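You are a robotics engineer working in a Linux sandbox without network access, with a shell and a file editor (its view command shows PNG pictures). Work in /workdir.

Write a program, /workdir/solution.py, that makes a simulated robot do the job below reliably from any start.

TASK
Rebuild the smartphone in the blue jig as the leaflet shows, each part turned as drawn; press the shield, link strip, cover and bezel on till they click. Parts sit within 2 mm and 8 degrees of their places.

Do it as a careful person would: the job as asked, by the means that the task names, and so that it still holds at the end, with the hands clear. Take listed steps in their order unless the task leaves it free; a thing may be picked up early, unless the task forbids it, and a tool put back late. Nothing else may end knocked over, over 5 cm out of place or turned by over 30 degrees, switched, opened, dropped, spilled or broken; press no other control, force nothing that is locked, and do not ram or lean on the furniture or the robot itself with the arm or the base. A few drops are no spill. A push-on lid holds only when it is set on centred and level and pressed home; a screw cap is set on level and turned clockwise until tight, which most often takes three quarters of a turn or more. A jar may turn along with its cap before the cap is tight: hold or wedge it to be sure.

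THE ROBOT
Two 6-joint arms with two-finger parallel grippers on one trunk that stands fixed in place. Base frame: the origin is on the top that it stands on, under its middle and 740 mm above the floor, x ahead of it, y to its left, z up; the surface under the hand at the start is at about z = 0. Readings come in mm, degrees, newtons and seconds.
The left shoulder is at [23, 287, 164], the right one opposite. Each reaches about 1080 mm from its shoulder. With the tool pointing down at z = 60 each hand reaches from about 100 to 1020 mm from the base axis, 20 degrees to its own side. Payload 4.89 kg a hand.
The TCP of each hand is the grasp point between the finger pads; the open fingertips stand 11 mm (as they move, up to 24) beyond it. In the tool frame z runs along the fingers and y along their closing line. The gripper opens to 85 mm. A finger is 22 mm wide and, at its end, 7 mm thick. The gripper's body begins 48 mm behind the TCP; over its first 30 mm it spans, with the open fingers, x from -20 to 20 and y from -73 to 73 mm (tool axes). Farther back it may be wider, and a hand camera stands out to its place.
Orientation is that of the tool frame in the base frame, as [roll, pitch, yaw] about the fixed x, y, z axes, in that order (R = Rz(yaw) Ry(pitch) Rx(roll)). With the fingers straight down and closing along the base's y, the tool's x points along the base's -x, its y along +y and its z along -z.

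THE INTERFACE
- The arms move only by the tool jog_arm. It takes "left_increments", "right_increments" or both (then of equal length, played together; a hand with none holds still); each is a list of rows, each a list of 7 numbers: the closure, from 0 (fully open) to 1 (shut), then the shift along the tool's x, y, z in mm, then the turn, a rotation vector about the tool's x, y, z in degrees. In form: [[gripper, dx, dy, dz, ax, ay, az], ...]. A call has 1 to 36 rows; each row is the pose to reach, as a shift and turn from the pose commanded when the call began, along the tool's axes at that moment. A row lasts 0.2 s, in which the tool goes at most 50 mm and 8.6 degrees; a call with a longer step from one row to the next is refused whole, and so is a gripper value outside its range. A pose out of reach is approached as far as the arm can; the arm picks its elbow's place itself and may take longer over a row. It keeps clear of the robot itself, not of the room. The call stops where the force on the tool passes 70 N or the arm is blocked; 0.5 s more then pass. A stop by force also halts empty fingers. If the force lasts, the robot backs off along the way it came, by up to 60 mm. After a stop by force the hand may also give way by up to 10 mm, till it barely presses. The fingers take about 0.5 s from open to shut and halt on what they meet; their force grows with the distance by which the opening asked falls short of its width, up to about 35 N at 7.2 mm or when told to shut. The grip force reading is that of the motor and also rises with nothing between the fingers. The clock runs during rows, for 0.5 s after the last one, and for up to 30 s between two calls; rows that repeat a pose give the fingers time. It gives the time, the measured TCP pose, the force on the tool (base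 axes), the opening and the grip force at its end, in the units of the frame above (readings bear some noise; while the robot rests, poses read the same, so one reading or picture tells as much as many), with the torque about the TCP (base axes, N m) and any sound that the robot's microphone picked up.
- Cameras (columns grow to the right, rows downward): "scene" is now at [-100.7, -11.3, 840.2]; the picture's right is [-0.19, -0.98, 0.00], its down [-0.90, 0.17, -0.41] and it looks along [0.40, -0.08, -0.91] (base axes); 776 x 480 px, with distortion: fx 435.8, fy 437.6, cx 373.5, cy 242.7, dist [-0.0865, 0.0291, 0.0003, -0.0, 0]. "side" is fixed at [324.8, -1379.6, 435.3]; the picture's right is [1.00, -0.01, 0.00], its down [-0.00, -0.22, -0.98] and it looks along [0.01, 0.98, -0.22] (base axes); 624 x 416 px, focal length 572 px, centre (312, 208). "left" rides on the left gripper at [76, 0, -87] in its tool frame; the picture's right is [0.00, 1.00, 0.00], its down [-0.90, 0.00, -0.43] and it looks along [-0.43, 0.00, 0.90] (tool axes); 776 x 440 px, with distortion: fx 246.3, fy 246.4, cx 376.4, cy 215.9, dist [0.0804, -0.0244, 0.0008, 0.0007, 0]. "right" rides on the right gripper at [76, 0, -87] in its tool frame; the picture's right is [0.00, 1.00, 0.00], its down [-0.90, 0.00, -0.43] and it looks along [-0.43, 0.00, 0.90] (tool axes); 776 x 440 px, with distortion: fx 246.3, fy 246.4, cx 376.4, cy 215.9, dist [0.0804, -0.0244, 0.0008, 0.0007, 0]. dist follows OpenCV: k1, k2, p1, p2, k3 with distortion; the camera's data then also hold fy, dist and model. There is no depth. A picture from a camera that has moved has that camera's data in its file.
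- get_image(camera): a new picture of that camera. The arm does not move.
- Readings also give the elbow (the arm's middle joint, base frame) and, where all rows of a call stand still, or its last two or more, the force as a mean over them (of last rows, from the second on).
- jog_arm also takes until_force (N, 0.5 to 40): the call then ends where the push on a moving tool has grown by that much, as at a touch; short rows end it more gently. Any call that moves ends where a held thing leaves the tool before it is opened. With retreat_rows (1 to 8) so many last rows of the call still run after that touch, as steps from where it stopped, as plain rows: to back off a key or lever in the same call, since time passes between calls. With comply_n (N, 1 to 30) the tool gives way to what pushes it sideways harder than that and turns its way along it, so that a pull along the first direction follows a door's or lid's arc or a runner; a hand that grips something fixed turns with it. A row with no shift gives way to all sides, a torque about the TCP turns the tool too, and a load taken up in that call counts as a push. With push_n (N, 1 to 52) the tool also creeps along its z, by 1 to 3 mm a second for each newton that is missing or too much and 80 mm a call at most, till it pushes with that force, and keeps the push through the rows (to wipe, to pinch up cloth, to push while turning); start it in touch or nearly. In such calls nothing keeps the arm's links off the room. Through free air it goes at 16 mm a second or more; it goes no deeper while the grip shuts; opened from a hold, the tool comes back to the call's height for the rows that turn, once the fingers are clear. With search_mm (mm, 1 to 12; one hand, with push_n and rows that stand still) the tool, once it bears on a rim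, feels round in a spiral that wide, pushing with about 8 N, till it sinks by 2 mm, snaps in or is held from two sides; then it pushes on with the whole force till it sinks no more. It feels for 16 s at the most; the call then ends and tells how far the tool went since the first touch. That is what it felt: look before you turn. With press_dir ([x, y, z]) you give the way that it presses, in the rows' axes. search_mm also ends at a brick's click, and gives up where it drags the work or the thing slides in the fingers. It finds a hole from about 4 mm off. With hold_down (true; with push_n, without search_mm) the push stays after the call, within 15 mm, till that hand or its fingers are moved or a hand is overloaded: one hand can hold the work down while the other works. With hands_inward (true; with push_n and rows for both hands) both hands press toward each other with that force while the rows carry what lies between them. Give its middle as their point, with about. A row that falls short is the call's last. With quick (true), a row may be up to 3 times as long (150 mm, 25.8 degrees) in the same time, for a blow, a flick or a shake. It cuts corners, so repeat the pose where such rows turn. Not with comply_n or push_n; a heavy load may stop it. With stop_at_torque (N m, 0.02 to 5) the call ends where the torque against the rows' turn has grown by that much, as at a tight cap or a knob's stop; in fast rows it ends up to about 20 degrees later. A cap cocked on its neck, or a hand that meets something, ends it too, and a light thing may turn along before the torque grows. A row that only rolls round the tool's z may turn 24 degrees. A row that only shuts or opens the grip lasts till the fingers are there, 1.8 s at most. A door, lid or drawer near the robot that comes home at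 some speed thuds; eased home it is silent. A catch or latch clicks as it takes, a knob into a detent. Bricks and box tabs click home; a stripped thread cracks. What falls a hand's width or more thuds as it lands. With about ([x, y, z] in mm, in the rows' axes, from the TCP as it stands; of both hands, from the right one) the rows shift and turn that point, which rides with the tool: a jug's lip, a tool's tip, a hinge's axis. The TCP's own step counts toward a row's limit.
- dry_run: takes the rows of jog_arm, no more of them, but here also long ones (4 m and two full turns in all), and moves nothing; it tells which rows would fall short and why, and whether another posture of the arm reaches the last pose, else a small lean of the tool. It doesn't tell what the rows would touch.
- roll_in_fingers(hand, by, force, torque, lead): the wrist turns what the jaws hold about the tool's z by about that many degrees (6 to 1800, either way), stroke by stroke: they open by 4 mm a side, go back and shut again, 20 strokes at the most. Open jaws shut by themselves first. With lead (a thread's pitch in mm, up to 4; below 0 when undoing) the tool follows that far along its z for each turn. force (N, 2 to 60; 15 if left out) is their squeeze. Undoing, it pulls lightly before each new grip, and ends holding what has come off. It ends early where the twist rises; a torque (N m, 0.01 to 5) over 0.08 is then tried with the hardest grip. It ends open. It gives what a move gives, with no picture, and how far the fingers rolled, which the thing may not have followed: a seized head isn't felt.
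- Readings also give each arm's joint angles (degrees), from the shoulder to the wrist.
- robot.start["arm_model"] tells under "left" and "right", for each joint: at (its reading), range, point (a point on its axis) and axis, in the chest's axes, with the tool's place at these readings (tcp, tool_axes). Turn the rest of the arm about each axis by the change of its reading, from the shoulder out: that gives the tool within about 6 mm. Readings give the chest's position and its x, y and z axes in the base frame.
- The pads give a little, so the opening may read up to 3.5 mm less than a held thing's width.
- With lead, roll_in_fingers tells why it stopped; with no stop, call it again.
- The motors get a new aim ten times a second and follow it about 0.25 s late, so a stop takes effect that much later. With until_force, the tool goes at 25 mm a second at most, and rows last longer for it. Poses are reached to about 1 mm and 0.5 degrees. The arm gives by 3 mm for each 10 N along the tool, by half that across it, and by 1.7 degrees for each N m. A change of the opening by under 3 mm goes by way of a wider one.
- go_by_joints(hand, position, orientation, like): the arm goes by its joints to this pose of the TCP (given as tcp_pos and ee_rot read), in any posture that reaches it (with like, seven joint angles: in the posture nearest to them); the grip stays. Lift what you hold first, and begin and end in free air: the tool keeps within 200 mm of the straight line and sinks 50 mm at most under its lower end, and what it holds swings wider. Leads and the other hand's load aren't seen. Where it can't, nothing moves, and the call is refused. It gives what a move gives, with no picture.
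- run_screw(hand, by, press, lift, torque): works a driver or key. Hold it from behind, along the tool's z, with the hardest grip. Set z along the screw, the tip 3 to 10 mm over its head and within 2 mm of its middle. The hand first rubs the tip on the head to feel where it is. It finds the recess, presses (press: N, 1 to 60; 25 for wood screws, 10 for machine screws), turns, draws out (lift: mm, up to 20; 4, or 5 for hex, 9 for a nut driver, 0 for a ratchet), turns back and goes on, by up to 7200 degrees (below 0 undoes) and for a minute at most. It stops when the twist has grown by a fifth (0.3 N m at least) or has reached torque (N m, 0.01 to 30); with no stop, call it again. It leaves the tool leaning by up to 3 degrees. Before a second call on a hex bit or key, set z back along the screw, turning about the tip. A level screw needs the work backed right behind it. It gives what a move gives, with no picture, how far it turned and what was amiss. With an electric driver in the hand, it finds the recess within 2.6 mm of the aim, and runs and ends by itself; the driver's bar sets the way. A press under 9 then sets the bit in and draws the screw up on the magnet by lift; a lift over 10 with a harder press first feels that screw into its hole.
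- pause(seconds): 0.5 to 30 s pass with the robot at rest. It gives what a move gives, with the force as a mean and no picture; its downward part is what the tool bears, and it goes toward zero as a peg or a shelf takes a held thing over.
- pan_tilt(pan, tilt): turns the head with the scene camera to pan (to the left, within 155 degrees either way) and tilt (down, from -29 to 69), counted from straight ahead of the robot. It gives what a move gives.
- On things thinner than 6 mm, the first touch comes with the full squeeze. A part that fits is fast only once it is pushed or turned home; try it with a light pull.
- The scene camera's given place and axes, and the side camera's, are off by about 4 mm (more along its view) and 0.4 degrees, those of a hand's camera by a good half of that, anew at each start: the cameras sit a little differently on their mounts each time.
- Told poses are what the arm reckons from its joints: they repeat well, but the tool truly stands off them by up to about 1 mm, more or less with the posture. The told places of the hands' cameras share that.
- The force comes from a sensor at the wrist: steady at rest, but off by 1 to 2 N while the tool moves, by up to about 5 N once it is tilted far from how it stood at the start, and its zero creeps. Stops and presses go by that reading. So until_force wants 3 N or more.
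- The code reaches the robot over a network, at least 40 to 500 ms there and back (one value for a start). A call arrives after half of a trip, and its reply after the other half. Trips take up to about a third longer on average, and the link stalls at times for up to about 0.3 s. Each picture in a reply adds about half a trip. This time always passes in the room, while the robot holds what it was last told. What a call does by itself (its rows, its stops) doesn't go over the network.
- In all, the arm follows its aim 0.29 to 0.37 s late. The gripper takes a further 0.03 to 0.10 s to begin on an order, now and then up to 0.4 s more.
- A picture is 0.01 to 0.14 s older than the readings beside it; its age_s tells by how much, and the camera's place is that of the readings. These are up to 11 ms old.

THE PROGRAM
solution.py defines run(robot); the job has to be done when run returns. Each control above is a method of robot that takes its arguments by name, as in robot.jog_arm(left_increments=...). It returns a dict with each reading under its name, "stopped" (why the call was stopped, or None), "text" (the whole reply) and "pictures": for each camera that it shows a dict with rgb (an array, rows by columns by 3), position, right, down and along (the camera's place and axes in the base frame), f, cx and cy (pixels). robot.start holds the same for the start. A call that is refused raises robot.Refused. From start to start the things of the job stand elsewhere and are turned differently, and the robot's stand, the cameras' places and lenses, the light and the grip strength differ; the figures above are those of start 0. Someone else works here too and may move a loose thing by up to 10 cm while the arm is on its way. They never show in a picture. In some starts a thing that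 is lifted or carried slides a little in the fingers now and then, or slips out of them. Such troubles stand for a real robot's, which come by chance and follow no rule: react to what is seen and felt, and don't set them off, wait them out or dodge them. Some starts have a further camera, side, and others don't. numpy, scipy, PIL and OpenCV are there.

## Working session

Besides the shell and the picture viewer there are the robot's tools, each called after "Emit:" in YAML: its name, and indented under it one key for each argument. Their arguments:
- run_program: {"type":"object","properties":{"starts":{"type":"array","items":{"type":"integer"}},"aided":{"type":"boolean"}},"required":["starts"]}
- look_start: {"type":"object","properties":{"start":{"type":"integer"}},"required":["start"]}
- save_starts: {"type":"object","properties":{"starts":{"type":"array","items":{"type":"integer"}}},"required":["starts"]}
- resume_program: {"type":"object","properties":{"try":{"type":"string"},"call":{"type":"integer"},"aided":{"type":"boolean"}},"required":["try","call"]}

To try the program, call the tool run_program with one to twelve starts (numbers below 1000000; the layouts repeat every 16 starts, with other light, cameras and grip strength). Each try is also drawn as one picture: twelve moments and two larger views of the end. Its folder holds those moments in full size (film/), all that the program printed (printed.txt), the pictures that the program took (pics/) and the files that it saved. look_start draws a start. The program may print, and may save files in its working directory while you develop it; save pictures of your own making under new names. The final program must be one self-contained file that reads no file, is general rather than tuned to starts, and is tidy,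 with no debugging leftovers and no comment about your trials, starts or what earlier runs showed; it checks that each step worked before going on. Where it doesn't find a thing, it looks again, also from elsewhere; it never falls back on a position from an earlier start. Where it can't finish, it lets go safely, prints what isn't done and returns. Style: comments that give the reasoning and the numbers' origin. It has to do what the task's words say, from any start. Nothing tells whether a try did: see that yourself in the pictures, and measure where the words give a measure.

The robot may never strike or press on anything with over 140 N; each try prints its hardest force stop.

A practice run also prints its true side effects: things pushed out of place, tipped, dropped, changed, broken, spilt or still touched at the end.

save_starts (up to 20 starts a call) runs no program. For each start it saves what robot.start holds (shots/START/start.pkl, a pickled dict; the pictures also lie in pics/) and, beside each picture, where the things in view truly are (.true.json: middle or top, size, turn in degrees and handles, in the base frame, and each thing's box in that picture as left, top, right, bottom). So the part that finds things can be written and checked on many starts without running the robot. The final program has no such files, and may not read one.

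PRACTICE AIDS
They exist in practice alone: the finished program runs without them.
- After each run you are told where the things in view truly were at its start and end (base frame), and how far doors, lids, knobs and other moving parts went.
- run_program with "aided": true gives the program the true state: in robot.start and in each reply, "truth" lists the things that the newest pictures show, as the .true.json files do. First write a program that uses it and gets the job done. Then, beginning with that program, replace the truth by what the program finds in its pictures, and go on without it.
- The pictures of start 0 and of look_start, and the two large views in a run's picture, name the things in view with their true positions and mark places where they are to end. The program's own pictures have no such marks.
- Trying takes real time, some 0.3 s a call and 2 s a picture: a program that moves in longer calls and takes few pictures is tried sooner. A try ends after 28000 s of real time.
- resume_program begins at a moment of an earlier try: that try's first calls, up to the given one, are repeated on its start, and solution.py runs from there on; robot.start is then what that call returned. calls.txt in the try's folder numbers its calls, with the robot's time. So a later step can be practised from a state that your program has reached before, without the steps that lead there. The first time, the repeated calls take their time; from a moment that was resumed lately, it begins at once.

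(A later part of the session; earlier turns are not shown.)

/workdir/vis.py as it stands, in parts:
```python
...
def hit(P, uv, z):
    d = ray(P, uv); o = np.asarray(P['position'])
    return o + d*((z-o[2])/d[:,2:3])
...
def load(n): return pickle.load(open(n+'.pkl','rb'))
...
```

```bash
cd /workdir; python3 -c "
from vis import *
P=pickle.load(open('shots/0/start.pkl','rb'))['pictures']['scene']
print(hit(P,[[352,372],[327,372],[381,372],[346,328]],0).round(), hit(P,[[346,328]],100).round())
P=pickle.load(open('shots/2/start.pkl','rb'))['pictures']['scene']
print(hit(P,[[78,400],[62,478]],-740).round())
P=pickle.load(open('shots/0/start.pkl','rb'))['pictures']['scene']
print(hit(P,[[100,108],[480,55]],0).round())
"
mkdir -p src; cat > src/a_geom.py <<'EOF'
import cv2
import numpy as np
from scipy.optimize import least_squares
from scipy.spatial.transform import Rotation
from scipy.special import ndtr

inv = np.linalg.inv
norm = np.linalg.norm


def pose(p=(0, 0, 0), turn=(0, 0, 0)):
    """A 4x4 pose from a place and a rotation vector in degrees."""
    T = np.eye(4)
    T[:3, :3] = Rotation.from_rotvec(turn, degrees=True).as_matrix()
    T[:3, 3] = p
    return T


def flat(x=0, y=0, z=0, yaw=0):
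    return pose((x, y, z), (0, 0, yaw))


def turn_of(T):
    return Rotation.from_matrix(T[:3, :3]).as_rotvec(degrees=True)


def yaw_of(T):
    return np.degrees(np.arctan2(T[1, 0], T[0, 0]))


def wrap(angle, period=360):
    return (angle + period / 2) % period - period / 2


def apply(T, points):
    return np.asarray(points, float) @ T[:3, :3].T + T[:3, 3]


def shifted(T, d):
    """T moved by d along the base axes."""
    return pose(d) @ T


def raised(T, dz):
    return shifted(T, (0, 0, dz))


def at_height(T, z):
    return raised(T, z - T[2, 3])


def down(x, y, z, heading):
    """The tool pointing down, its camera looking along `heading` (degrees from base x)."""
    return flat(x, y, z, heading) @ pose(turn=(0, 180, 0))


def heading_of(T):
    return wrap(yaw_of(T) + 180)
EOF
cat > src/b_view.py <<'EOF'


class View:
    """One picture with its camera. `mount` corrects the told place of the camera."""
    _ideal = {}

    def __init__(self, picture, mount=np.eye(4), tool=None):
        self.rgb = picture["rgb"]
        self.f = picture["f"]
        self.K = np.array([[self.f, 0, picture["cx"]], [0, picture.get("fy", self.f), picture["cy"]], [0, 0, 1]])
        self.dist = np.array(picture.get("dist", np.zeros(5)), float)
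        self.told = pose(picture["position"])
        axes = np.column_stack([picture["right"], picture["down"], picture["along"]])
        self.told[:3, :3] = Rotation.from_matrix(axes).as_matrix()
        self.T = self.told @ mount
        self.tool = tool

    @property
    def ideal(self):
        """For each pixel, where a lens without distortion would show it (px from the axis)."""
        key = self.K.tobytes() + self.dist.tobytes()
        if key not in View._ideal:
            h, w = self.rgb.shape[:2]
            uv = np.stack(np.meshgrid(np.arange(w), np.arange(h)), -1).reshape(-1, 1, 2).astype(float)
            rays = cv2.undistortPointsIter(uv, self.K, self.dist, None, None, (cv2.TERM_CRITERIA_COUNT, 20, 0))
            View._ideal[key] = (self.f * rays.reshape(h, w, 2)).astype(np.float32)
        return View._ideal[key]

    def pixel(self, points):
        c = apply(inv(self.T), points)
        x, y = (c[..., i] / np.maximum(c[..., 2], 1e-3) for i in (0, 1))
        k1, k2, p1, p2, k3 = self.dist
        r2 = x * x + y * y
        gain = 1 + r2 * (k1 + r2 * (k2 + r2 * k3))
        u = x * gain + 2 * p1 * x * y + p2 * (r2 + 2 * x * x)
        v = y * gain + p1 * (r2 + 2 * y * y) + 2 * p2 * x * y
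        uv = np.stack([self.K[0, 0] * u + self.K[0, 2], self.K[1, 1] * v + self.K[1, 2]], -1)
        uv[r2 > 3.2] = -1e4  # beyond the picture's corners the lens formula folds back
        return uv

    def plan(self, T, w, h, step):
        """The w x h mm round T's origin in its xy plane as seen from above, at `step` mm a pixel."""
        nx, ny = round(w / step), round(h / step)
        a, b = np.meshgrid((np.arange(nx) - (nx - 1) / 2) * step, ((ny - 1) / 2 - np.arange(ny)) * step)
        uv = self.pixel(apply(T, np.stack([a, b, 0 * a], -1))).astype(np.float32)
        return cv2.remap(self.rgb, uv[..., 0], uv[..., 1], cv2.INTER_LINEAR)
EOF
cat > src/d_arm.py <<'EOF'


class Trouble(Exception):
    """A step did not work."""


# Fingertips beyond the TCP against the opening, measured by touching the table.
TIP_REACH = ((0, 8.9, 17.5, 25.7, 34.3, 47.2, 59.1, 72.3, 85.1), (23.9, 24.3, 24.2, 23.85, 23.0, 21.4, 19.15, 15.6, 11.0))


def tip(width):
    return float(np.interp(width, *TIP_REACH))


class Arm:
    def __init__(self, robot, side):
        self.robot, self.side = robot, side
        self.axis = np.array(robot.start["arm_model"][side]["point"][0][:2])
        self.mount = np.eye(4)
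        self.grip = 0.0
        self.read(robot.start)
        self.aim = self.T.copy()

    def read(self, reply):
        self.reply = reply
        self.T = pose(reply[self.side + "_tcp_pos"])
        self.T[:3, :3] = Rotation.from_euler("xyz", reply[self.side + "_ee_rot"], degrees=True).as_matrix()
        self.force = np.array(reply[self.side + "_force"], float)
        self.width = reply[self.side + "_width"]

    def rows(self, poses):
        steps = [inv(self.aim) @ T for T in poses]
        return {self.side + "_increments": [[float(v) for v in (self.grip, *S[:3, 3], *turn_of(S))] for S in steps]}

    def play(self, poses, **options):
        """Run through the poses, one a row; returns why it stopped, if it did."""
        for k in range(0, len(poses), 36):
            self.read(self.robot.jog_arm(**self.rows(poses[k:k + 36]), **options))
            self.aim = poses[k:k + 36][-1]
            if self.reply["stopped"]:
                self.aim = self.T.copy()
                return self.reply["stopped"]
        return None

    def line(self, A, B, step=40.0):
        turn = turn_of(inv(A) @ B)
        n = int(max(1, np.ceil(norm(B[:3, 3] - A[:3, 3]) / step), np.ceil(norm(turn) / 8)))
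        return [shifted(A @ pose(turn=turn * k / n), (B[:3, 3] - A[:3, 3]) * k / n) for k in range(1, n + 1)]

    def arc(self, A, B, step=40.0):
        """From A to B round the arm's own base, which a straight line might cut too closely."""
        def polar(T):
            d = T[:2, 3] - self.axis
            bearing = np.degrees(np.arctan2(d[1], d[0]))
            return np.array([norm(d), bearing, T[2, 3], bearing + wrap(heading_of(T) - bearing)])
        a, b = polar(A), polar(B)
        length = norm([b[0] - a[0], max(a[0], b[0]) * np.radians(b[1] - a[1]), b[2] - a[2]])
        n = int(max(1, np.ceil(length / step), np.ceil(abs(b[3] - a[3]) / 8)))
        return [down(*(self.axis + r * np.array([np.cos(np.radians(t)), np.sin(np.radians(t))])), z, h)
                for r, t, z, h in np.linspace(a, b, n + 1)[1:]]

    def route(self, T, over):
        A, B = at_height(self.aim, max(over, self.aim[2, 3])), at_height(T, max(over, T[2, 3]))
        poses = self.line(self.aim, A) if A[2, 3] > self.aim[2, 3] + 0.5 else []
        poses += self.arc(A, B)
        return poses + self.line(poses[-1], T) + [T]

    def go(self, T, over=0.0):
        stopped = self.play(self.route(T, over))
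        if stopped or norm(self.T[:3, 3] - T[:3, 3]) > 3:
            self.aim = self.T.copy()
            raise Trouble(f"the {self.side} hand did not get to {T[:3, 3].round()}: {stopped}")

    def settle(self, T, near=0.12, near_yaw=0.2):
        aim = T
        for _ in range(7):
            swing = shifted(aim @ flat(yaw=1.0), (1.5, 1.5, 1.5))
            self.play(self.line(self.aim, swing) + [swing] + [aim] * 3)
            miss, miss_yaw = T[:3, 3] - self.T[:3, 3], wrap(yaw_of(T) - yaw_of(self.T))
            if np.abs(miss[:2]).max() <= near and abs(miss_yaw) <= near_yaw:
                break
            aim = shifted(aim @ flat(yaw=-0.7 * miss_yaw), 0.7 * miss)

    def open_to(self, width):
        self.grip = float(np.clip(1 - width / 85, 0, 1))
        self.play([self.aim])

    def touch(self, depth, force=3.0, step=0.7):
        """Go down by at most `depth`; True at a touch."""
        return bool(self.play(self.line(self.aim, raised(self.aim, -depth), step), until_force=force))

    def look(self):
        return View(self.robot.get_image(camera=self.side)["pictures"][self.side], self.mount, self.T.copy())

    def park(self):
        out = 1 if self.side == "left" else -1
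        bearing = np.radians(150 * out)
        self.go(down(*(self.axis + 420 * np.array([np.cos(bearing), np.sin(bearing)])), 430, 150 * out), 430)
EOF
cat src/a_geom.py src/b_view.py src/d_arm.py > solution.py; cat >> solution.py <<'EOF'
import pickle
def run(robot):
    L, R = Arm(robot, 'left'), Arm(robot, 'right')
    def keep(n, A=L):
        p = robot.get_image(camera=A.side)['pictures'][A.side]
        pickle.dump(dict(P=p, T=A.T), open(n + '.pkl', 'wb'))
    R.park(); print(R.reply['right_joint angles'], R.reply['right_elbow'])
    L.go(down(400, 150, 400, 0), 400)
    L.go(down(327, -80, 150, 0))
    k = 0
    for h, shifts in ((0, ((-20, 0), (30, 0), (80, 0))), (90, ((35, -10), (-35, -10), (0, 40))), (140, ((-10, 0), (-50, 0), (-80, 30))), (-90, ((35, 10), (-35, 10), (0, -40))), (-150, ((-10, 0), (-50, 0), (-80, -30)))):
        for dx, dy in shifts:
            if h == 140: 
                L.go(down(327 + dx, -80 + dy, 58, 135), 58)
            elif h == -150:
                if dx == -10: L.go(down(327, -80, 58, -90))
                L.go(down(327 + dx, -80 + dy, 58, -100), 58)
            else: L.go(down(327 + dx, -80 + dy, 58, h), 58)
            keep(f'j{k}'); k += 1
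        L.go(down(327, -80, 58, 0))
    L.open_to(0); L.go(down(315, -74, 55, 0)); L.touch(15); print('floor', L.T[2, 3] - 23.9); L.go(raised(L.aim, 25)); keep('shut'); L.open_to(85)
    for i in range(6):
        T = down(320 + 1.3 * i, -80 + 2.7 * i, 70, 3.3 * i); L.go(T); t0 = L.reply['t']; L.settle(T); print('settle', L.reply['t'] - t0, (L.T - T)[:3, 3].round(2), wrap(yaw_of(L.T) - yaw_of(T)).round(2))
    T = {t['name']: t for t in robot.start['truth']}
    T['vibration motor'] = dict(centre=[306, -273, 15], yaw=-86)
    for name, t in T.items():
        if 'leaflet' in name: continue
        k = 0
        for dh, backs in ((0, (0, 76)), (-80, (0, 76)), (70, (60,))):
            h = t['yaw'] + 90 + dh
            for back in backs:
                c = np.array(t['centre'][:2]) + (76 - back) * np.array([np.cos(np.radians(h)), np.sin(np.radians(h))]) * 0.85
                try: L.go(down(*c, 45, h), 55)
                except Trouble as e: print(name, k, e); L.go(down(300, -80, 100, 0), 100)
                keep(name.replace(' ', '_') + f'_{k}'); k += 1
    robot.get_image(camera='scene'); robot.get_image(camera='side')
EOF
```

```text
[[ 19.   7.   0.]
 [ 27.  53.   0.]
 [  8. -46.   0.]
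 [103.   4.   0.]] [[ 79.   3. 100.]]
[[-219. 1046. -740.]
 [-470. 1032. -740.]]
[[ 775.  537.    0.]
 [ 760. -467.   -0.]]
```

Emit:
run_program:
  starts: [0]
  aided: true

```text
start 0: the program ran to its end; ended at 425 s after 247 calls; force stops 0; side effects: none; picture: runs/007_start0/film.png
truly, at the start (base frame, mm): large camera middle [285.0, 204.0, 16.0], turned -56.0 degrees; small camera middle [219.0, 167.0, 16.0], turned -60.0 degrees; selfie camera middle [255.0, 123.0, 15.0], turned -56.0 degrees; flash module middle [283.0, 74.0, 15.0], turned -65.0 degrees; earpiece middle [340.0, 107.0, 15.0], turned -59.0 degrees; loudspeaker middle [231.0, -352.0, 15.0], turned -82.0 degrees; headphone socket middle [252.0, -278.0, 15.0], turned -88.0 degrees; flat battery middle [372.0, -245.0, 15.0], turned -81.0 degrees; charging board middle [185.0, -291.0, 15.0], turned -84.0 degrees; logic board middle [313.0, 155.0, 15.0], turned -56.0 degrees; sim tray middle [161.0, 58.0, 14.0], turned -60.0 degrees; steel shield middle [229.0, 43.0, 14.0], turned -60.0 degrees; link strip middle [278.0, -226.0, 14.0], turned -85.0 degrees; back cover middle [345.0, -342.0, 15.0], turned -85.0 degrees; camera bezel middle [148.0, 126.0, 15.0], turned -60.0 degrees; smartphone leaflet middle [589.0, -69.0, 133.0], turned -100.0 degrees
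truly, at the end (base frame, mm): flash module middle [283.0, 74.0, 15.0], turned -65.0 degrees; earpiece middle [340.0, 107.0, 15.0], turned -59.0 degrees; vibration motor middle [306.0, -273.0, 15.0], turned -86.0 degrees; loudspeaker middle [231.0, -352.0, 15.0], turned -82.0 degrees; headphone socket middle [252.0, -278.0, 15.0], turned -88.0 degrees; flat battery middle [372.0, -245.0, 15.0], turned -81.0 degrees; charging board middle [185.0, -291.0, 15.0], turned -84.0 degrees; sim tray middle [161.0, 58.0, 14.0], turned -60.0 degrees; steel shield middle [229.0, 43.0, 14.0], turned -60.0 degrees; link strip middle [278.0, -226.0, 14.0], turned -85.0 degrees; back cover middle [345.0, -342.0, 15.0], turned -85.0 degrees; camera bezel middle [148.0, 126.0, 15.0], turned -60.0 degrees; parts rest middle [284.0, -297.0, 8.0], turned -85.0 degrees; smartphone frame middle [327.0, -80.0, 23.0], turned -90.0 degrees; silicone pad middle [308.0, -575.0, 16.0], turned 0.0 degrees; smartphone leaflet middle [589.0, -69.0, 133.0], turned -100.0 degrees
[-168.8, -11.1, 0.0, 87.6, 76.3, 89.9, -18.7] [141.8, -411.0, 581.0]
floor 23.1
settle 12.599999999999994 [-0.1  0.   0.1] 0.1
settle 12.599999999999994 [ 0.2 -0.1  0.2] 0.0
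settle 1.7999999999999972 [ 0.1  0.1 -0.2] -0.2
settle 12.699999999999989 [ 0.1 -0.6  0.1] 0.1
settle 10.800000000000011 [ 0.  -0.1  0. ] 0.0
settle 9.100000000000023 [-0.1 -0.1 -0.3] 0.0
```

```bash
cd /workdir; cat src/a_geom.py src/b_view.py src/d_arm.py > solution.py; cat >> solution.py <<'EOF'
import pickle
def run(robot):
    L = Arm(robot, 'left')
    L.go(down(400, 150, 400, 0), 400)
    T0 = down(327, -80, 100, 0); L.go(T0)
    rng = np.random.default_rng(1); log = []
    for tag, amp, n in (('s', 0.9, 80), ('m', 3, 60)):
        for k in range(n):
            T = shifted(T0, rng.uniform(-amp, amp, 3)); L.play([T] * 2); log.append((tag, T[:3, 3], L.T[:3, 3], L.reply['left_ee_rot']))
    T0 = down(327, -80, 100, 35); L.go(T0)
    for k in range(60):
        T = shifted(T0, rng.uniform(-0.9, 0.9, 3)); L.play([T] * 2); log.append(('r', T[:3, 3], L.T[:3, 3], L.reply['left_ee_rot']))
    pickle.dump(log, open('log.pkl', 'wb'))
EOF
cat > t7.py <<'EOF'
import pickle,numpy as np,cv2,sys,glob
im=np.full((800,1500,3),255,np.uint8)
for row,f in enumerate(sorted(glob.glob('runs/*/log.pkl'))[-2:]):
  L=pickle.load(open(f,'rb'))
  for j,(t,sc) in enumerate((('s',80),('m',35),('r',80))):
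    P=np.array([l[2] for l in L if l[0]==t]); d=np.diff(P,axis=0)
    c=(250+500*j,200+400*row)
    for g in range(-5,6):
        if abs(g*sc)<200: cv2.line(im,(c[0]+g*sc,c[1]-190),(c[0]+g*sc,c[1]+190),(220,220,220)); cv2.line(im,(c[0]-190,c[1]+g*sc),(c[0]+190,c[1]+g*sc),(220,220,220))
    for e in d: cv2.circle(im,(int(c[0]+e[0]*sc+np.random.randn()),int(c[1]-e[1]*sc+np.random.randn())),3,(0,0,200),-1)
    print(t,np.sort(d[:,2]).round(1)[::2])
cv2.imwrite('tmp/a.png',im)
EOF
```

```text
(no output)
```

Emit:
run_program:
  starts: [0,1]

```text
start 0: the program ran to its end; ended at 249 s after 203 calls; force stops 0; side effects: none; picture: runs/008_start0/film.png
truly, at the start (base frame, mm): large camera middle [285.0, 204.0, 16.0], turned -56.0 degrees; small camera middle [219.0, 167.0, 16.0], turned -60.0 degrees; selfie camera middle [255.0, 123.0, 15.0], turned -56.0 degrees; flash module middle [283.0, 74.0, 15.0], turned -65.0 degrees; earpiece middle [340.0, 107.0, 15.0], turned -59.0 degrees; loudspeaker middle [231.0, -352.0, 15.0], turned -82.0 degrees; headphone socket middle [252.0, -278.0, 15.0], turned -88.0 degrees; flat battery middle [372.0, -245.0, 15.0], turned -81.0 degrees; charging board middle [185.0, -291.0, 15.0], turned -84.0 degrees; logic board middle [313.0, 155.0, 15.0], turned -56.0 degrees; sim tray middle [161.0, 58.0, 14.0], turned -60.0 degrees; steel shield middle [229.0, 43.0, 14.0], turned -60.0 degrees; link strip middle [278.0, -226.0, 14.0], turned -85.0 degrees; back cover middle [345.0, -342.0, 15.0], turned -85.0 degrees; camera bezel middle [148.0, 126.0, 15.0], turned -60.0 degrees; smartphone leaflet middle [589.0, -69.0, 133.0], turned -100.0 degrees
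truly, at the end (base frame, mm): large camera middle [285.0, 204.0, 16.0], turned -56.0 degrees; small camera middle [219.0, 167.0, 16.0], turned -60.0 degrees; selfie camera middle [255.0, 123.0, 15.0], turned -56.0 degrees; flash module middle [283.0, 74.0, 15.0], turned -65.0 degrees; earpiece middle [340.0, 107.0, 15.0], turned -59.0 degrees; loudspeaker middle [231.0, -352.0, 15.0], turned -82.0 degrees; headphone socket middle [252.0, -278.0, 15.0], turned -88.0 degrees; flat battery middle [372.0, -245.0, 15.0], turned -81.0 degrees; charging board middle [185.0, -291.0, 15.0], turned -84.0 degrees; logic board middle [313.0, 155.0, 15.0], turned -56.0 degrees; sim tray middle [161.0, 58.0, 14.0], turned -60.0 degrees; steel shield middle [229.0, 43.0, 14.0], turned -60.0 degrees; link strip middle [278.0, -226.0, 14.0], turned -85.0 degrees; back cover middle [345.0, -342.0, 15.0], turned -85.0 degrees; camera bezel middle [148.0, 126.0, 15.0], turned -60.0 degrees; smartphone frame middle [327.0, -80.0, 23.0], turned -90.0 degrees

start 1: the program ran to its end; ended at 290 s after 203 calls; force stops 0; side effects: none; picture: runs/008_start1/film.png
truly, at the start (base frame, mm): large camera middle [373.0, 182.0, 16.0], turned -89.0 degrees; small camera middle [297.0, 186.0, 16.0], turned -93.0 degrees; selfie camera middle [304.0, 130.0, 15.0], turned -88.0 degrees; flash module middle [301.0, 74.0, 15.0], turned -97.0 degrees; earpiece middle [366.0, 70.0, 15.0], turned -92.0 degrees; vibration motor middle [304.0, -237.0, 15.0], turned -114.0 degrees; loudspeaker middle [201.0, -271.0, 15.0], turned -110.0 degrees; headphone socket middle [255.0, -216.0, 15.0], turned -116.0 degrees; flat battery middle [376.0, -243.0, 15.0], turned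 -109.0 degrees; charging board middle [190.0, -195.0, 15.0], turned -113.0 degrees; logic board middle [369.0, 126.0, 15.0], turned -89.0 degrees; sim tray middle [189.0, 127.0, 14.0], turned -93.0 degrees; steel shield middle [239.0, 77.0, 14.0], turned -93.0 degrees; link strip middle [302.0, -182.0, 14.0], turned -113.0 degrees; back cover middle [306.0, -316.0, 15.0], turned -113.0 degrees; camera bezel middle [215.0, 191.0, 15.0], turned -93.0 degrees
truly, at the end (base frame, mm): large camera middle [373.0, 182.0, 16.0], turned -89.0 degrees; small camera middle [297.0, 186.0, 16.0], turned -93.0 degrees; selfie camera middle [304.0, 130.0, 15.0], turned -88.0 degrees; flash module middle [301.0, 74.0, 15.0], turned -97.0 degrees; earpiece middle [366.0, 70.0, 15.0], turned -92.0 degrees; vibration motor middle [304.0, -237.0, 15.0], turned -114.0 degrees; loudspeaker middle [201.0, -271.0, 15.0], turned -110.0 degrees; headphone socket middle [255.0, -216.0, 15.0], turned -116.0 degrees; flat battery middle [376.0, -243.0, 15.0], turned -109.0 degrees; charging board middle [190.0, -195.0, 15.0], turned -113.0 degrees; logic board middle [369.0, 126.0, 15.0], turned -89.0 degrees; sim tray middle [189.0, 127.0, 14.0], turned -93.0 degrees; steel shield middle [239.0, 77.0, 14.0], turned -93.0 degrees; link strip middle [302.0, -182.0, 14.0], turned -113.0 degrees; back cover middle [306.0, -316.0, 15.0], turned -113.0 degrees; camera bezel middle [215.0, 191.0, 15.0], turned -93.0 degrees
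```

```bash
cd /workdir; python3 t7.py
```

```text
s [-1.5 -1.4 -1.3 -1.2 -1.  -1.  -0.8 -0.7 -0.2 -0.2 -0.1 -0.1 -0.1 -0.1
 -0.1  0.   0.   0.   0.   0.   0.   0.   0.   0.   0.   0.   0.1  0.1
  0.1  0.1  0.2  0.6  0.8  0.9  0.9  1.   1.   1.   1.1  1.3]
m [-5.6 -4.4 -3.5 -3.1 -3.  -2.2 -1.7 -1.2 -1.1 -1.1 -1.1 -1.  -0.7 -0.2
 -0.2 -0.1  0.   0.   0.7  0.8  1.1  1.4  1.7  2.   2.1  2.7  3.4  4.2
  4.7  5.3]
r [-2.  -1.5 -1.1 -1.  -1.  -0.3 -0.2 -0.1 -0.1 -0.1  0.   0.   0.   0.
  0.   0.   0.   0.   0.   0.1  0.1  0.2  0.6  0.7  0.8  0.9  1.   1.
  1.1  1.2]
s [-2.3 -1.4 -1.2 -1.1 -1.1 -1.  -0.9 -0.9 -0.8 -0.3 -0.3 -0.2 -0.2 -0.1
 -0.1 -0.1 -0.1 -0.1  0.   0.   0.   0.   0.   0.   0.   0.1  0.1  0.2
  0.3  0.7  0.8  0.9  0.9  0.9  1.   1.   1.   1.1  1.5  2. ]
m [-6.4 -4.4 -4.1 -3.2 -2.9 -2.1 -1.9 -1.3 -1.3 -1.3 -1.2 -1.  -0.9 -0.9
 -0.2 -0.1 -0.1  0.1  0.2  0.9  1.1  1.5  2.1  2.2  2.6  3.   4.   4.3
  5.   6.1]
r [-1.9 -1.3 -1.2 -1.2 -1.  -0.9 -0.3 -0.2 -0.2 -0.1 -0.1 -0.1 -0.1 -0.1
  0.   0.   0.   0.   0.   0.1  0.1  0.2  0.2  0.7  0.9  0.9  1.   1.1
  1.2  2. ]
```

View /workdir/tmp/a.png

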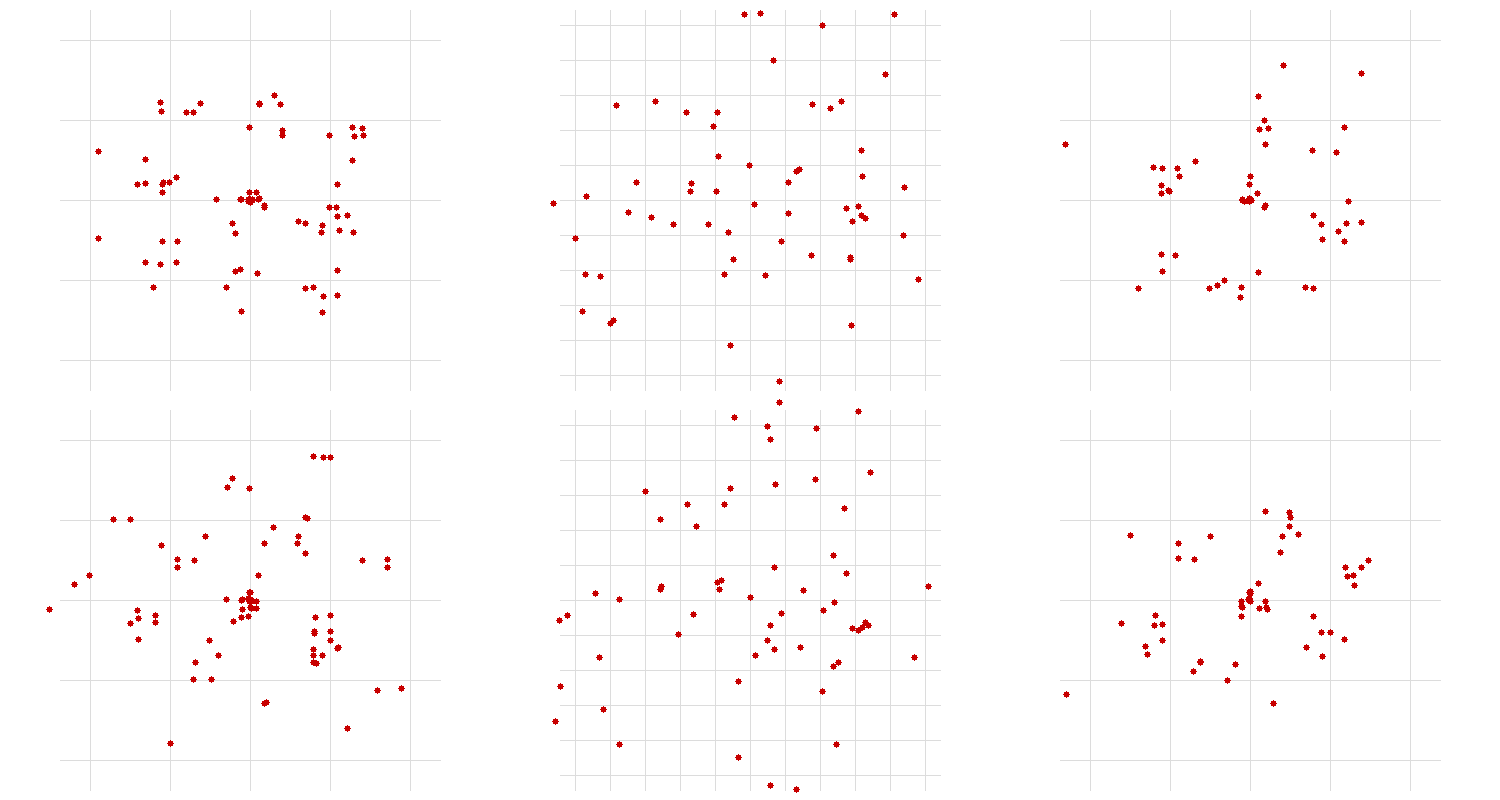

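```bash
cd /workdir; python3 -c "
import pickle,numpy as np
np.set_printoptions(linewidth=200,suppress=True)
for f in ('runs/008_start0','runs/008_start1'):
    L=pickle.load(open(f+'/log.pkl','rb'))
    P=np.array([l[2] for l in L]); C=np.array([l[1] for l in L]); tag=np.array([l[0] for l in L])
    best=[]
    for a in np.arange(-45,45,1.):
        c,s=np.cos(np.radians(a)),np.sin(np.radians(a)); R=np.array([[c,s,0],[-s,c,0],[0,0,1]])
        d=np.diff(P@R.T,axis=0); best.append((np.cos(2*np.pi*d[:,:2]).mean(),a,R))
    _,a,R=max(best,key=lambda b:b[0]); Q=P@R.T; D=C@R.T
    print(f,a)
    for lag in (1,2,3,5,10,20):
        q=Q[tag=='s']; print(' lag',lag,np.cos(2*np.pi*(q[lag:]-q[:-lag])).mean(0).round(2),end='')
    print()
    d=np.diff(Q,axis=0); want=D[1:]-Q[:-1]; n=np.round(d); e=d-n; ok=np.abs(d).max(1)<7
    for k in range(0,4):
        for ax in range(3):
            m=ok&(abs(n[:,ax])==k)&(np.abs(n).sum(1)>0); print(f' n={k} ax{ax} N={m.sum()} bias {np.mean(e[m,ax]*(np.sign(n[m,ax]) if k else 1)):.2f} sd {e[m,ax].std():.2f}',end='')
        print()
    m=ok&(np.abs(n).sum(1)==1); print(' single steps: cross sd',e[m][n[m]==0].std().round(2),'own sd',e[m][n[m]!=0].std().round(2))
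    m=ok&(np.abs(n).sum(1)==1)&(n[:,2]!=0); print(e[m][:,:2].round(1).T)
    m=ok&(np.abs(n).sum(1)==0); print(' none',e[m].std(0).round(2))
    w=want[ok].ravel(); nn=n[ok].ravel(); print(' max stay',np.sort(abs(w[nn==0]))[-6:].round(2),'min go',np.sort(abs(w[nn!=0]))[:6].round(2), 'resid',(D-Q).std(0).round(2))
    print(np.unique(np.array([l[3] for l in L if l[0]=='s']).round(1)%360,axis=0))
"
```

```text
runs/008_start0 -11.0
 lag 1 [0.56 0.64 0.63] lag 2 [0.42 0.52 0.55] lag 3 [0.26 0.55 0.42] lag 5 [0.19 0.49 0.07] lag 10 [ 0.07  0.37 -0.16] lag 20 [0.09 0.2  0.37]
 n=0 ax0 N=41 bias -0.00 sd 0.18 n=0 ax1 N=60 bias 0.01 sd 0.18 n=0 ax2 N=60 bias -0.04 sd 0.13
 n=1 ax0 N=85 bias 0.06 sd 0.19 n=1 ax1 N=75 bias 0.02 sd 0.17 n=1 ax2 N=71 bias -0.00 sd 0.18
 n=2 ax0 N=13 bias -0.03 sd 0.20 n=2 ax1 N=14 bias -0.02 sd 0.16 n=2 ax2 N=18 bias -0.06 sd 0.27
 n=3 ax0 N=17 bias 0.09 sd 0.21 n=3 ax1 N=6 bias 0.02 sd 0.09 n=3 ax2 N=7 bias 0.07 sd 0.24
 single steps: cross sd 0.14 own sd 0.18
[[-0.1  0.1  0.2  0.2 -0.4 -0.1  0.1  0.2  0.2 -0. ]
 [-0.3  0.1 -0.1 -0.1 -0.1 -0.  -0.1 -0.1 -0.1  0.2]]
 none [0.05 0.08 0.05]
 max stay [0.99 1.01 1.02 1.04 1.22 1.24] min go [0.02 0.05 0.1  0.13 0.14 0.17] resid [0.41 0.38 0.36]
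[[180.    0.  180.1]]
runs/008_start1 -31.0
 lag 1 [0.71 0.6  0.55] lag 2 [0.62 0.49 0.44] lag 3 [0.51 0.44 0.31] lag 5 [0.45 0.21 0.21] lag 10 [ 0.32 -0.06 -0.02] lag 20 [ 0.17 -0.03 -0.33]
 n=0 ax0 N=52 bias -0.01 sd 0.15 n=0 ax1 N=61 bias -0.01 sd 0.18 n=0 ax2 N=59 bias -0.05 sd 0.17
 n=1 ax0 N=75 bias 0.01 sd 0.16 n=1 ax1 N=77 bias 0.01 sd 0.17 n=1 ax2 N=76 bias 0.02 sd 0.16
 n=2 ax0 N=23 bias 0.03 sd 0.18 n=2 ax1 N=14 bias 0.10 sd 0.18 n=2 ax2 N=18 bias 0.01 sd 0.27
 n=3 ax0 N=16 bias 0.12 sd 0.18 n=3 ax1 N=6 bias 0.05 sd 0.27 n=3 ax2 N=8 bias -0.07 sd 0.21
 single steps: cross sd 0.17 own sd 0.14
[[-0.  -0.1 -0.3 -0.  -0.1  0.1  0.  -0.1  0.  -0.1  0.1  0.2 -0.   0.2 -0.  -0.1 -0.   0.2]
 [-0.1 -0.1 -0.2 -0.4  0.3 -0.2  0.   0.1 -0.2  0.1 -0.   0.  -0.1  0.1  0.2  0.1 -0.1  0. ]]
 none [0.04 0.04 0.05]
 max stay [0.98 1.04 1.07 1.11 1.15 1.29] min go [0.   0.01 0.01 0.04 0.05 0.07] resid [0.41 0.34 0.39]
[[180.   0. 180.]]
```

```bash
cd /workdir; ls; ls src runs; cat src/a_geom.py src/b_view.py src/d_arm.py
```

```text
fit.py
lib0.py
pics
runs
shots
solution.py
src
start0
t1.py
t2.py
t3.py
t4.py
t5.py
t6.py
t7.py
tmp
truth.py
vis.py
runs:
002_start0
003_start0
004_start0
005_start0
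006_start0
007_start0
008_start0
008_start1

src:
a_geom.py
b_view.py
d_arm.py
import cv2
import numpy as np
from scipy.optimize import least_squares
from scipy.spatial.transform import Rotation
from scipy.special import ndtr

inv = np.linalg.inv
norm = np.linalg.norm


def pose(p=(0, 0, 0), turn=(0, 0, 0)):
    """A 4x4 pose from a place and a rotation vector in degrees."""
    T = np.eye(4)
    T[:3, :3] = Rotation.from_rotvec(turn, degrees=True).as_matrix()
    T[:3, 3] = p
    return T


def flat(x=0, y=0, z=0, yaw=0):
    return pose((x, y, z), (0, 0, yaw))


def turn_of(T):
    return Rotation.from_matrix(T[:3, :3]).as_rotvec(degrees=True)


def yaw_of(T):
    return np.degrees(np.arctan2(T[1, 0], T[0, 0]))


def wrap(angle, period=360):
    return (angle + period / 2) % period - period / 2


def apply(T, points):
    return np.asarray(points, float) @ T[:3, :3].T + T[:3, 3]


def shifted(T, d):
    """T moved by d along the base axes."""
    return pose(d) @ T


def raised(T, dz):
    return shifted(T, (0, 0, dz))


def at_height(T, z):
    return raised(T, z - T[2, 3])


def down(x, y, z, heading):
    """The tool pointing down, its camera looking along `heading` (degrees from base x)."""
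    return flat(x, y, z, heading) @ pose(turn=(0, 180, 0))


def heading_of(T):
    return wrap(yaw_of(T) + 180)


class View:
    """One picture with its camera. `mount` corrects the told place of the camera."""
    _ideal = {}

    def __init__(self, picture, mount=np.eye(4), tool=None):
        self.rgb = picture["rgb"]
        self.f = picture["f"]
        self.K = np.array([[self.f, 0, picture["cx"]], [0, picture.get("fy", self.f), picture["cy"]], [0, 0, 1]])
        self.dist = np.array(picture.get("dist", np.zeros(5)), float)
        self.told = pose(picture["position"])
        axes = np.column_stack([picture["right"], picture["down"], picture["along"]])
        self.told[:3, :3] = Rotation.from_matrix(axes).as_matrix()
        self.T = self.told @ mount
        self.tool = tool

    @property
    def ideal(self):
        """For each pixel, where a lens without distortion would show it (px from the axis)."""
        key = self.K.tobytes() + self.dist.tobytes()
        if key not in View._ideal:
            h, w = self.rgb.shape[:2]
            uv = np.stack(np.meshgrid(np.arange(w), np.arange(h)), -1).reshape(-1, 1, 2).astype(float)
            rays = cv2.undistortPointsIter(uv, self.K, self.dist, None, None, (cv2.TERM_CRITERIA_COUNT, 20, 0))
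            View._ideal[key] = (self.f * rays.reshape(h, w, 2)).astype(np.float32)
        return View._ideal[key]

    def pixel(self, points):
        c = apply(inv(self.T), points)
        x, y = (c[..., i] / np.maximum(c[..., 2], 1e-3) for i in (0, 1))
        k1, k2, p1, p2, k3 = self.dist
        r2 = x * x + y * y
        gain = 1 + r2 * (k1 + r2 * (k2 + r2 * k3))
        u = x * gain + 2 * p1 * x * y + p2 * (r2 + 2 * x * x)
        v = y * gain + p1 * (r2 + 2 * y * y) + 2 * p2 * x * y
        uv = np.stack([self.K[0, 0] * u + self.K[0, 2], self.K[1, 1] * v + self.K[1, 2]], -1)
        uv[r2 > 3.2] = -1e4  # beyond the picture's corners the lens formula folds back
        return uv

    def plan(self, T, w, h, step):
        """The w x h mm round T's origin in its xy plane as seen from above, at `step` mm a pixel."""
        nx, ny = round(w / step), round(h / step)
        a, b = np.meshgrid((np.arange(nx) - (nx - 1) / 2) * step, ((ny - 1) / 2 - np.arange(ny)) * step)
        uv = self.pixel(apply(T, np.stack([a, b, 0 * a], -1))).astype(np.float32)
        return cv2.remap(self.rgb, uv[..., 0], uv[..., 1], cv2.INTER_LINEAR)


class Trouble(Exception):
    """A step did not work."""


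# Fingertips beyond the TCP against the opening, measured by touching the table.
TIP_REACH = ((0, 8.9, 17.5, 25.7, 34.3, 47.2, 59.1, 72.3, 85.1), (23.9, 24.3, 24.2, 23.85, 23.0, 21.4, 19.15, 15.6, 11.0))


def tip(width):
    return float(np.interp(width, *TIP_REACH))


class Arm:
    def __init__(self, robot, side):
        self.robot, self.side = robot, side
        self.axis = np.array(robot.start["arm_model"][side]["point"][0][:2])
        self.mount = np.eye(4)
        self.grip = 0.0
        self.read(robot.start)
        self.aim = self.T.copy()

    def read(self, reply):
        self.reply = reply
        self.T = pose(reply[self.side + "_tcp_pos"])
        self.T[:3, :3] = Rotation.from_euler("xyz", reply[self.side + "_ee_rot"], degrees=True).as_matrix()
        self.force = np.array(reply[self.side + "_force"], float)
        self.width = reply[self.side + "_width"]

    def rows(self, poses):
        steps = [inv(self.aim) @ T for T in poses]
        return {self.side + "_increments": [[float(v) for v in (self.grip, *S[:3, 3], *turn_of(S))] for S in steps]}

    def play(self, poses, **options):
        """Run through the poses, one a row; returns why it stopped, if it did."""
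        for k in range(0, len(poses), 36):
            self.read(self.robot.jog_arm(**self.rows(poses[k:k + 36]), **options))
            self.aim = poses[k:k + 36][-1]
            if self.reply["stopped"]:
                self.aim = self.T.copy()
                return self.reply["stopped"]
        return None

    def line(self, A, B, step=40.0):
        turn = turn_of(inv(A) @ B)
        n = int(max(1, np.ceil(norm(B[:3, 3] - A[:3, 3]) / step), np.ceil(norm(turn) / 8)))
        return [shifted(A @ pose(turn=turn * k / n), (B[:3, 3] - A[:3, 3]) * k / n) for k in range(1, n + 1)]

    def arc(self, A, B, step=40.0):
        """From A to B round the arm's own base, which a straight line might cut too closely."""
        def polar(T):
            d = T[:2, 3] - self.axis
            bearing = np.degrees(np.arctan2(d[1], d[0]))
            return np.array([norm(d), bearing, T[2, 3], bearing + wrap(heading_of(T) - bearing)])
        a, b = polar(A), polar(B)
        length = norm([b[0] - a[0], max(a[0], b[0]) * np.radians(b[1] - a[1]), b[2] - a[2]])
        n = int(max(1, np.ceil(length / step), np.ceil(abs(b[3] - a[3]) / 8)))
        return [down(*(self.axis + r * np.array([np.cos(np.radians(t)), np.sin(np.radians(t))])), z, h)
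                for r, t, z, h in np.linspace(a, b, n + 1)[1:]]

    def route(self, T, over):
        A, B = at_height(self.aim, max(over, self.aim[2, 3])), at_height(T, max(over, T[2, 3]))
        poses = self.line(self.aim, A) if A[2, 3] > self.aim[2, 3] + 0.5 else []
        poses += self.arc(A, B)
        return poses + self.line(poses[-1], T) + [T]

    def go(self, T, over=0.0):
        stopped = self.play(self.route(T, over))
        if stopped or norm(self.T[:3, 3] - T[:3, 3]) > 3:
            self.aim = self.T.copy()
            raise Trouble(f"the {self.side} hand did not get to {T[:3, 3].round()}: {stopped}")

    def settle(self, T, near=0.12, near_yaw=0.2):
        aim = T
        for _ in range(7):
            swing = shifted(aim @ flat(yaw=1.0), (1.5, 1.5, 1.5))
            self.play(self.line(self.aim, swing) + [swing] + [aim] * 3)
            miss, miss_yaw = T[:3, 3] - self.T[:3, 3], wrap(yaw_of(T) - yaw_of(self.T))
            if np.abs(miss[:2]).max() <= near and abs(miss_yaw) <= near_yaw:
                break
            aim = shifted(aim @ flat(yaw=-0.7 * miss_yaw), 0.7 * miss)

    def open_to(self, width):
        self.grip = float(np.clip(1 - width / 85, 0, 1))
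        self.play([self.aim])

    def touch(self, depth, force=3.0, step=0.7):
        """Go down by at most `depth`; True at a touch."""
        return bool(self.play(self.line(self.aim, raised(self.aim, -depth), step), until_force=force))

    def look(self):
        return View(self.robot.get_image(camera=self.side)["pictures"][self.side], self.mount, self.T.copy())

    def park(self):
        out = 1 if self.side == "left" else -1
        bearing = np.radians(150 * out)
        self.go(down(*(self.axis + 420 * np.array([np.cos(bearing), np.sin(bearing)])), 430, 150 * out), 430)
```

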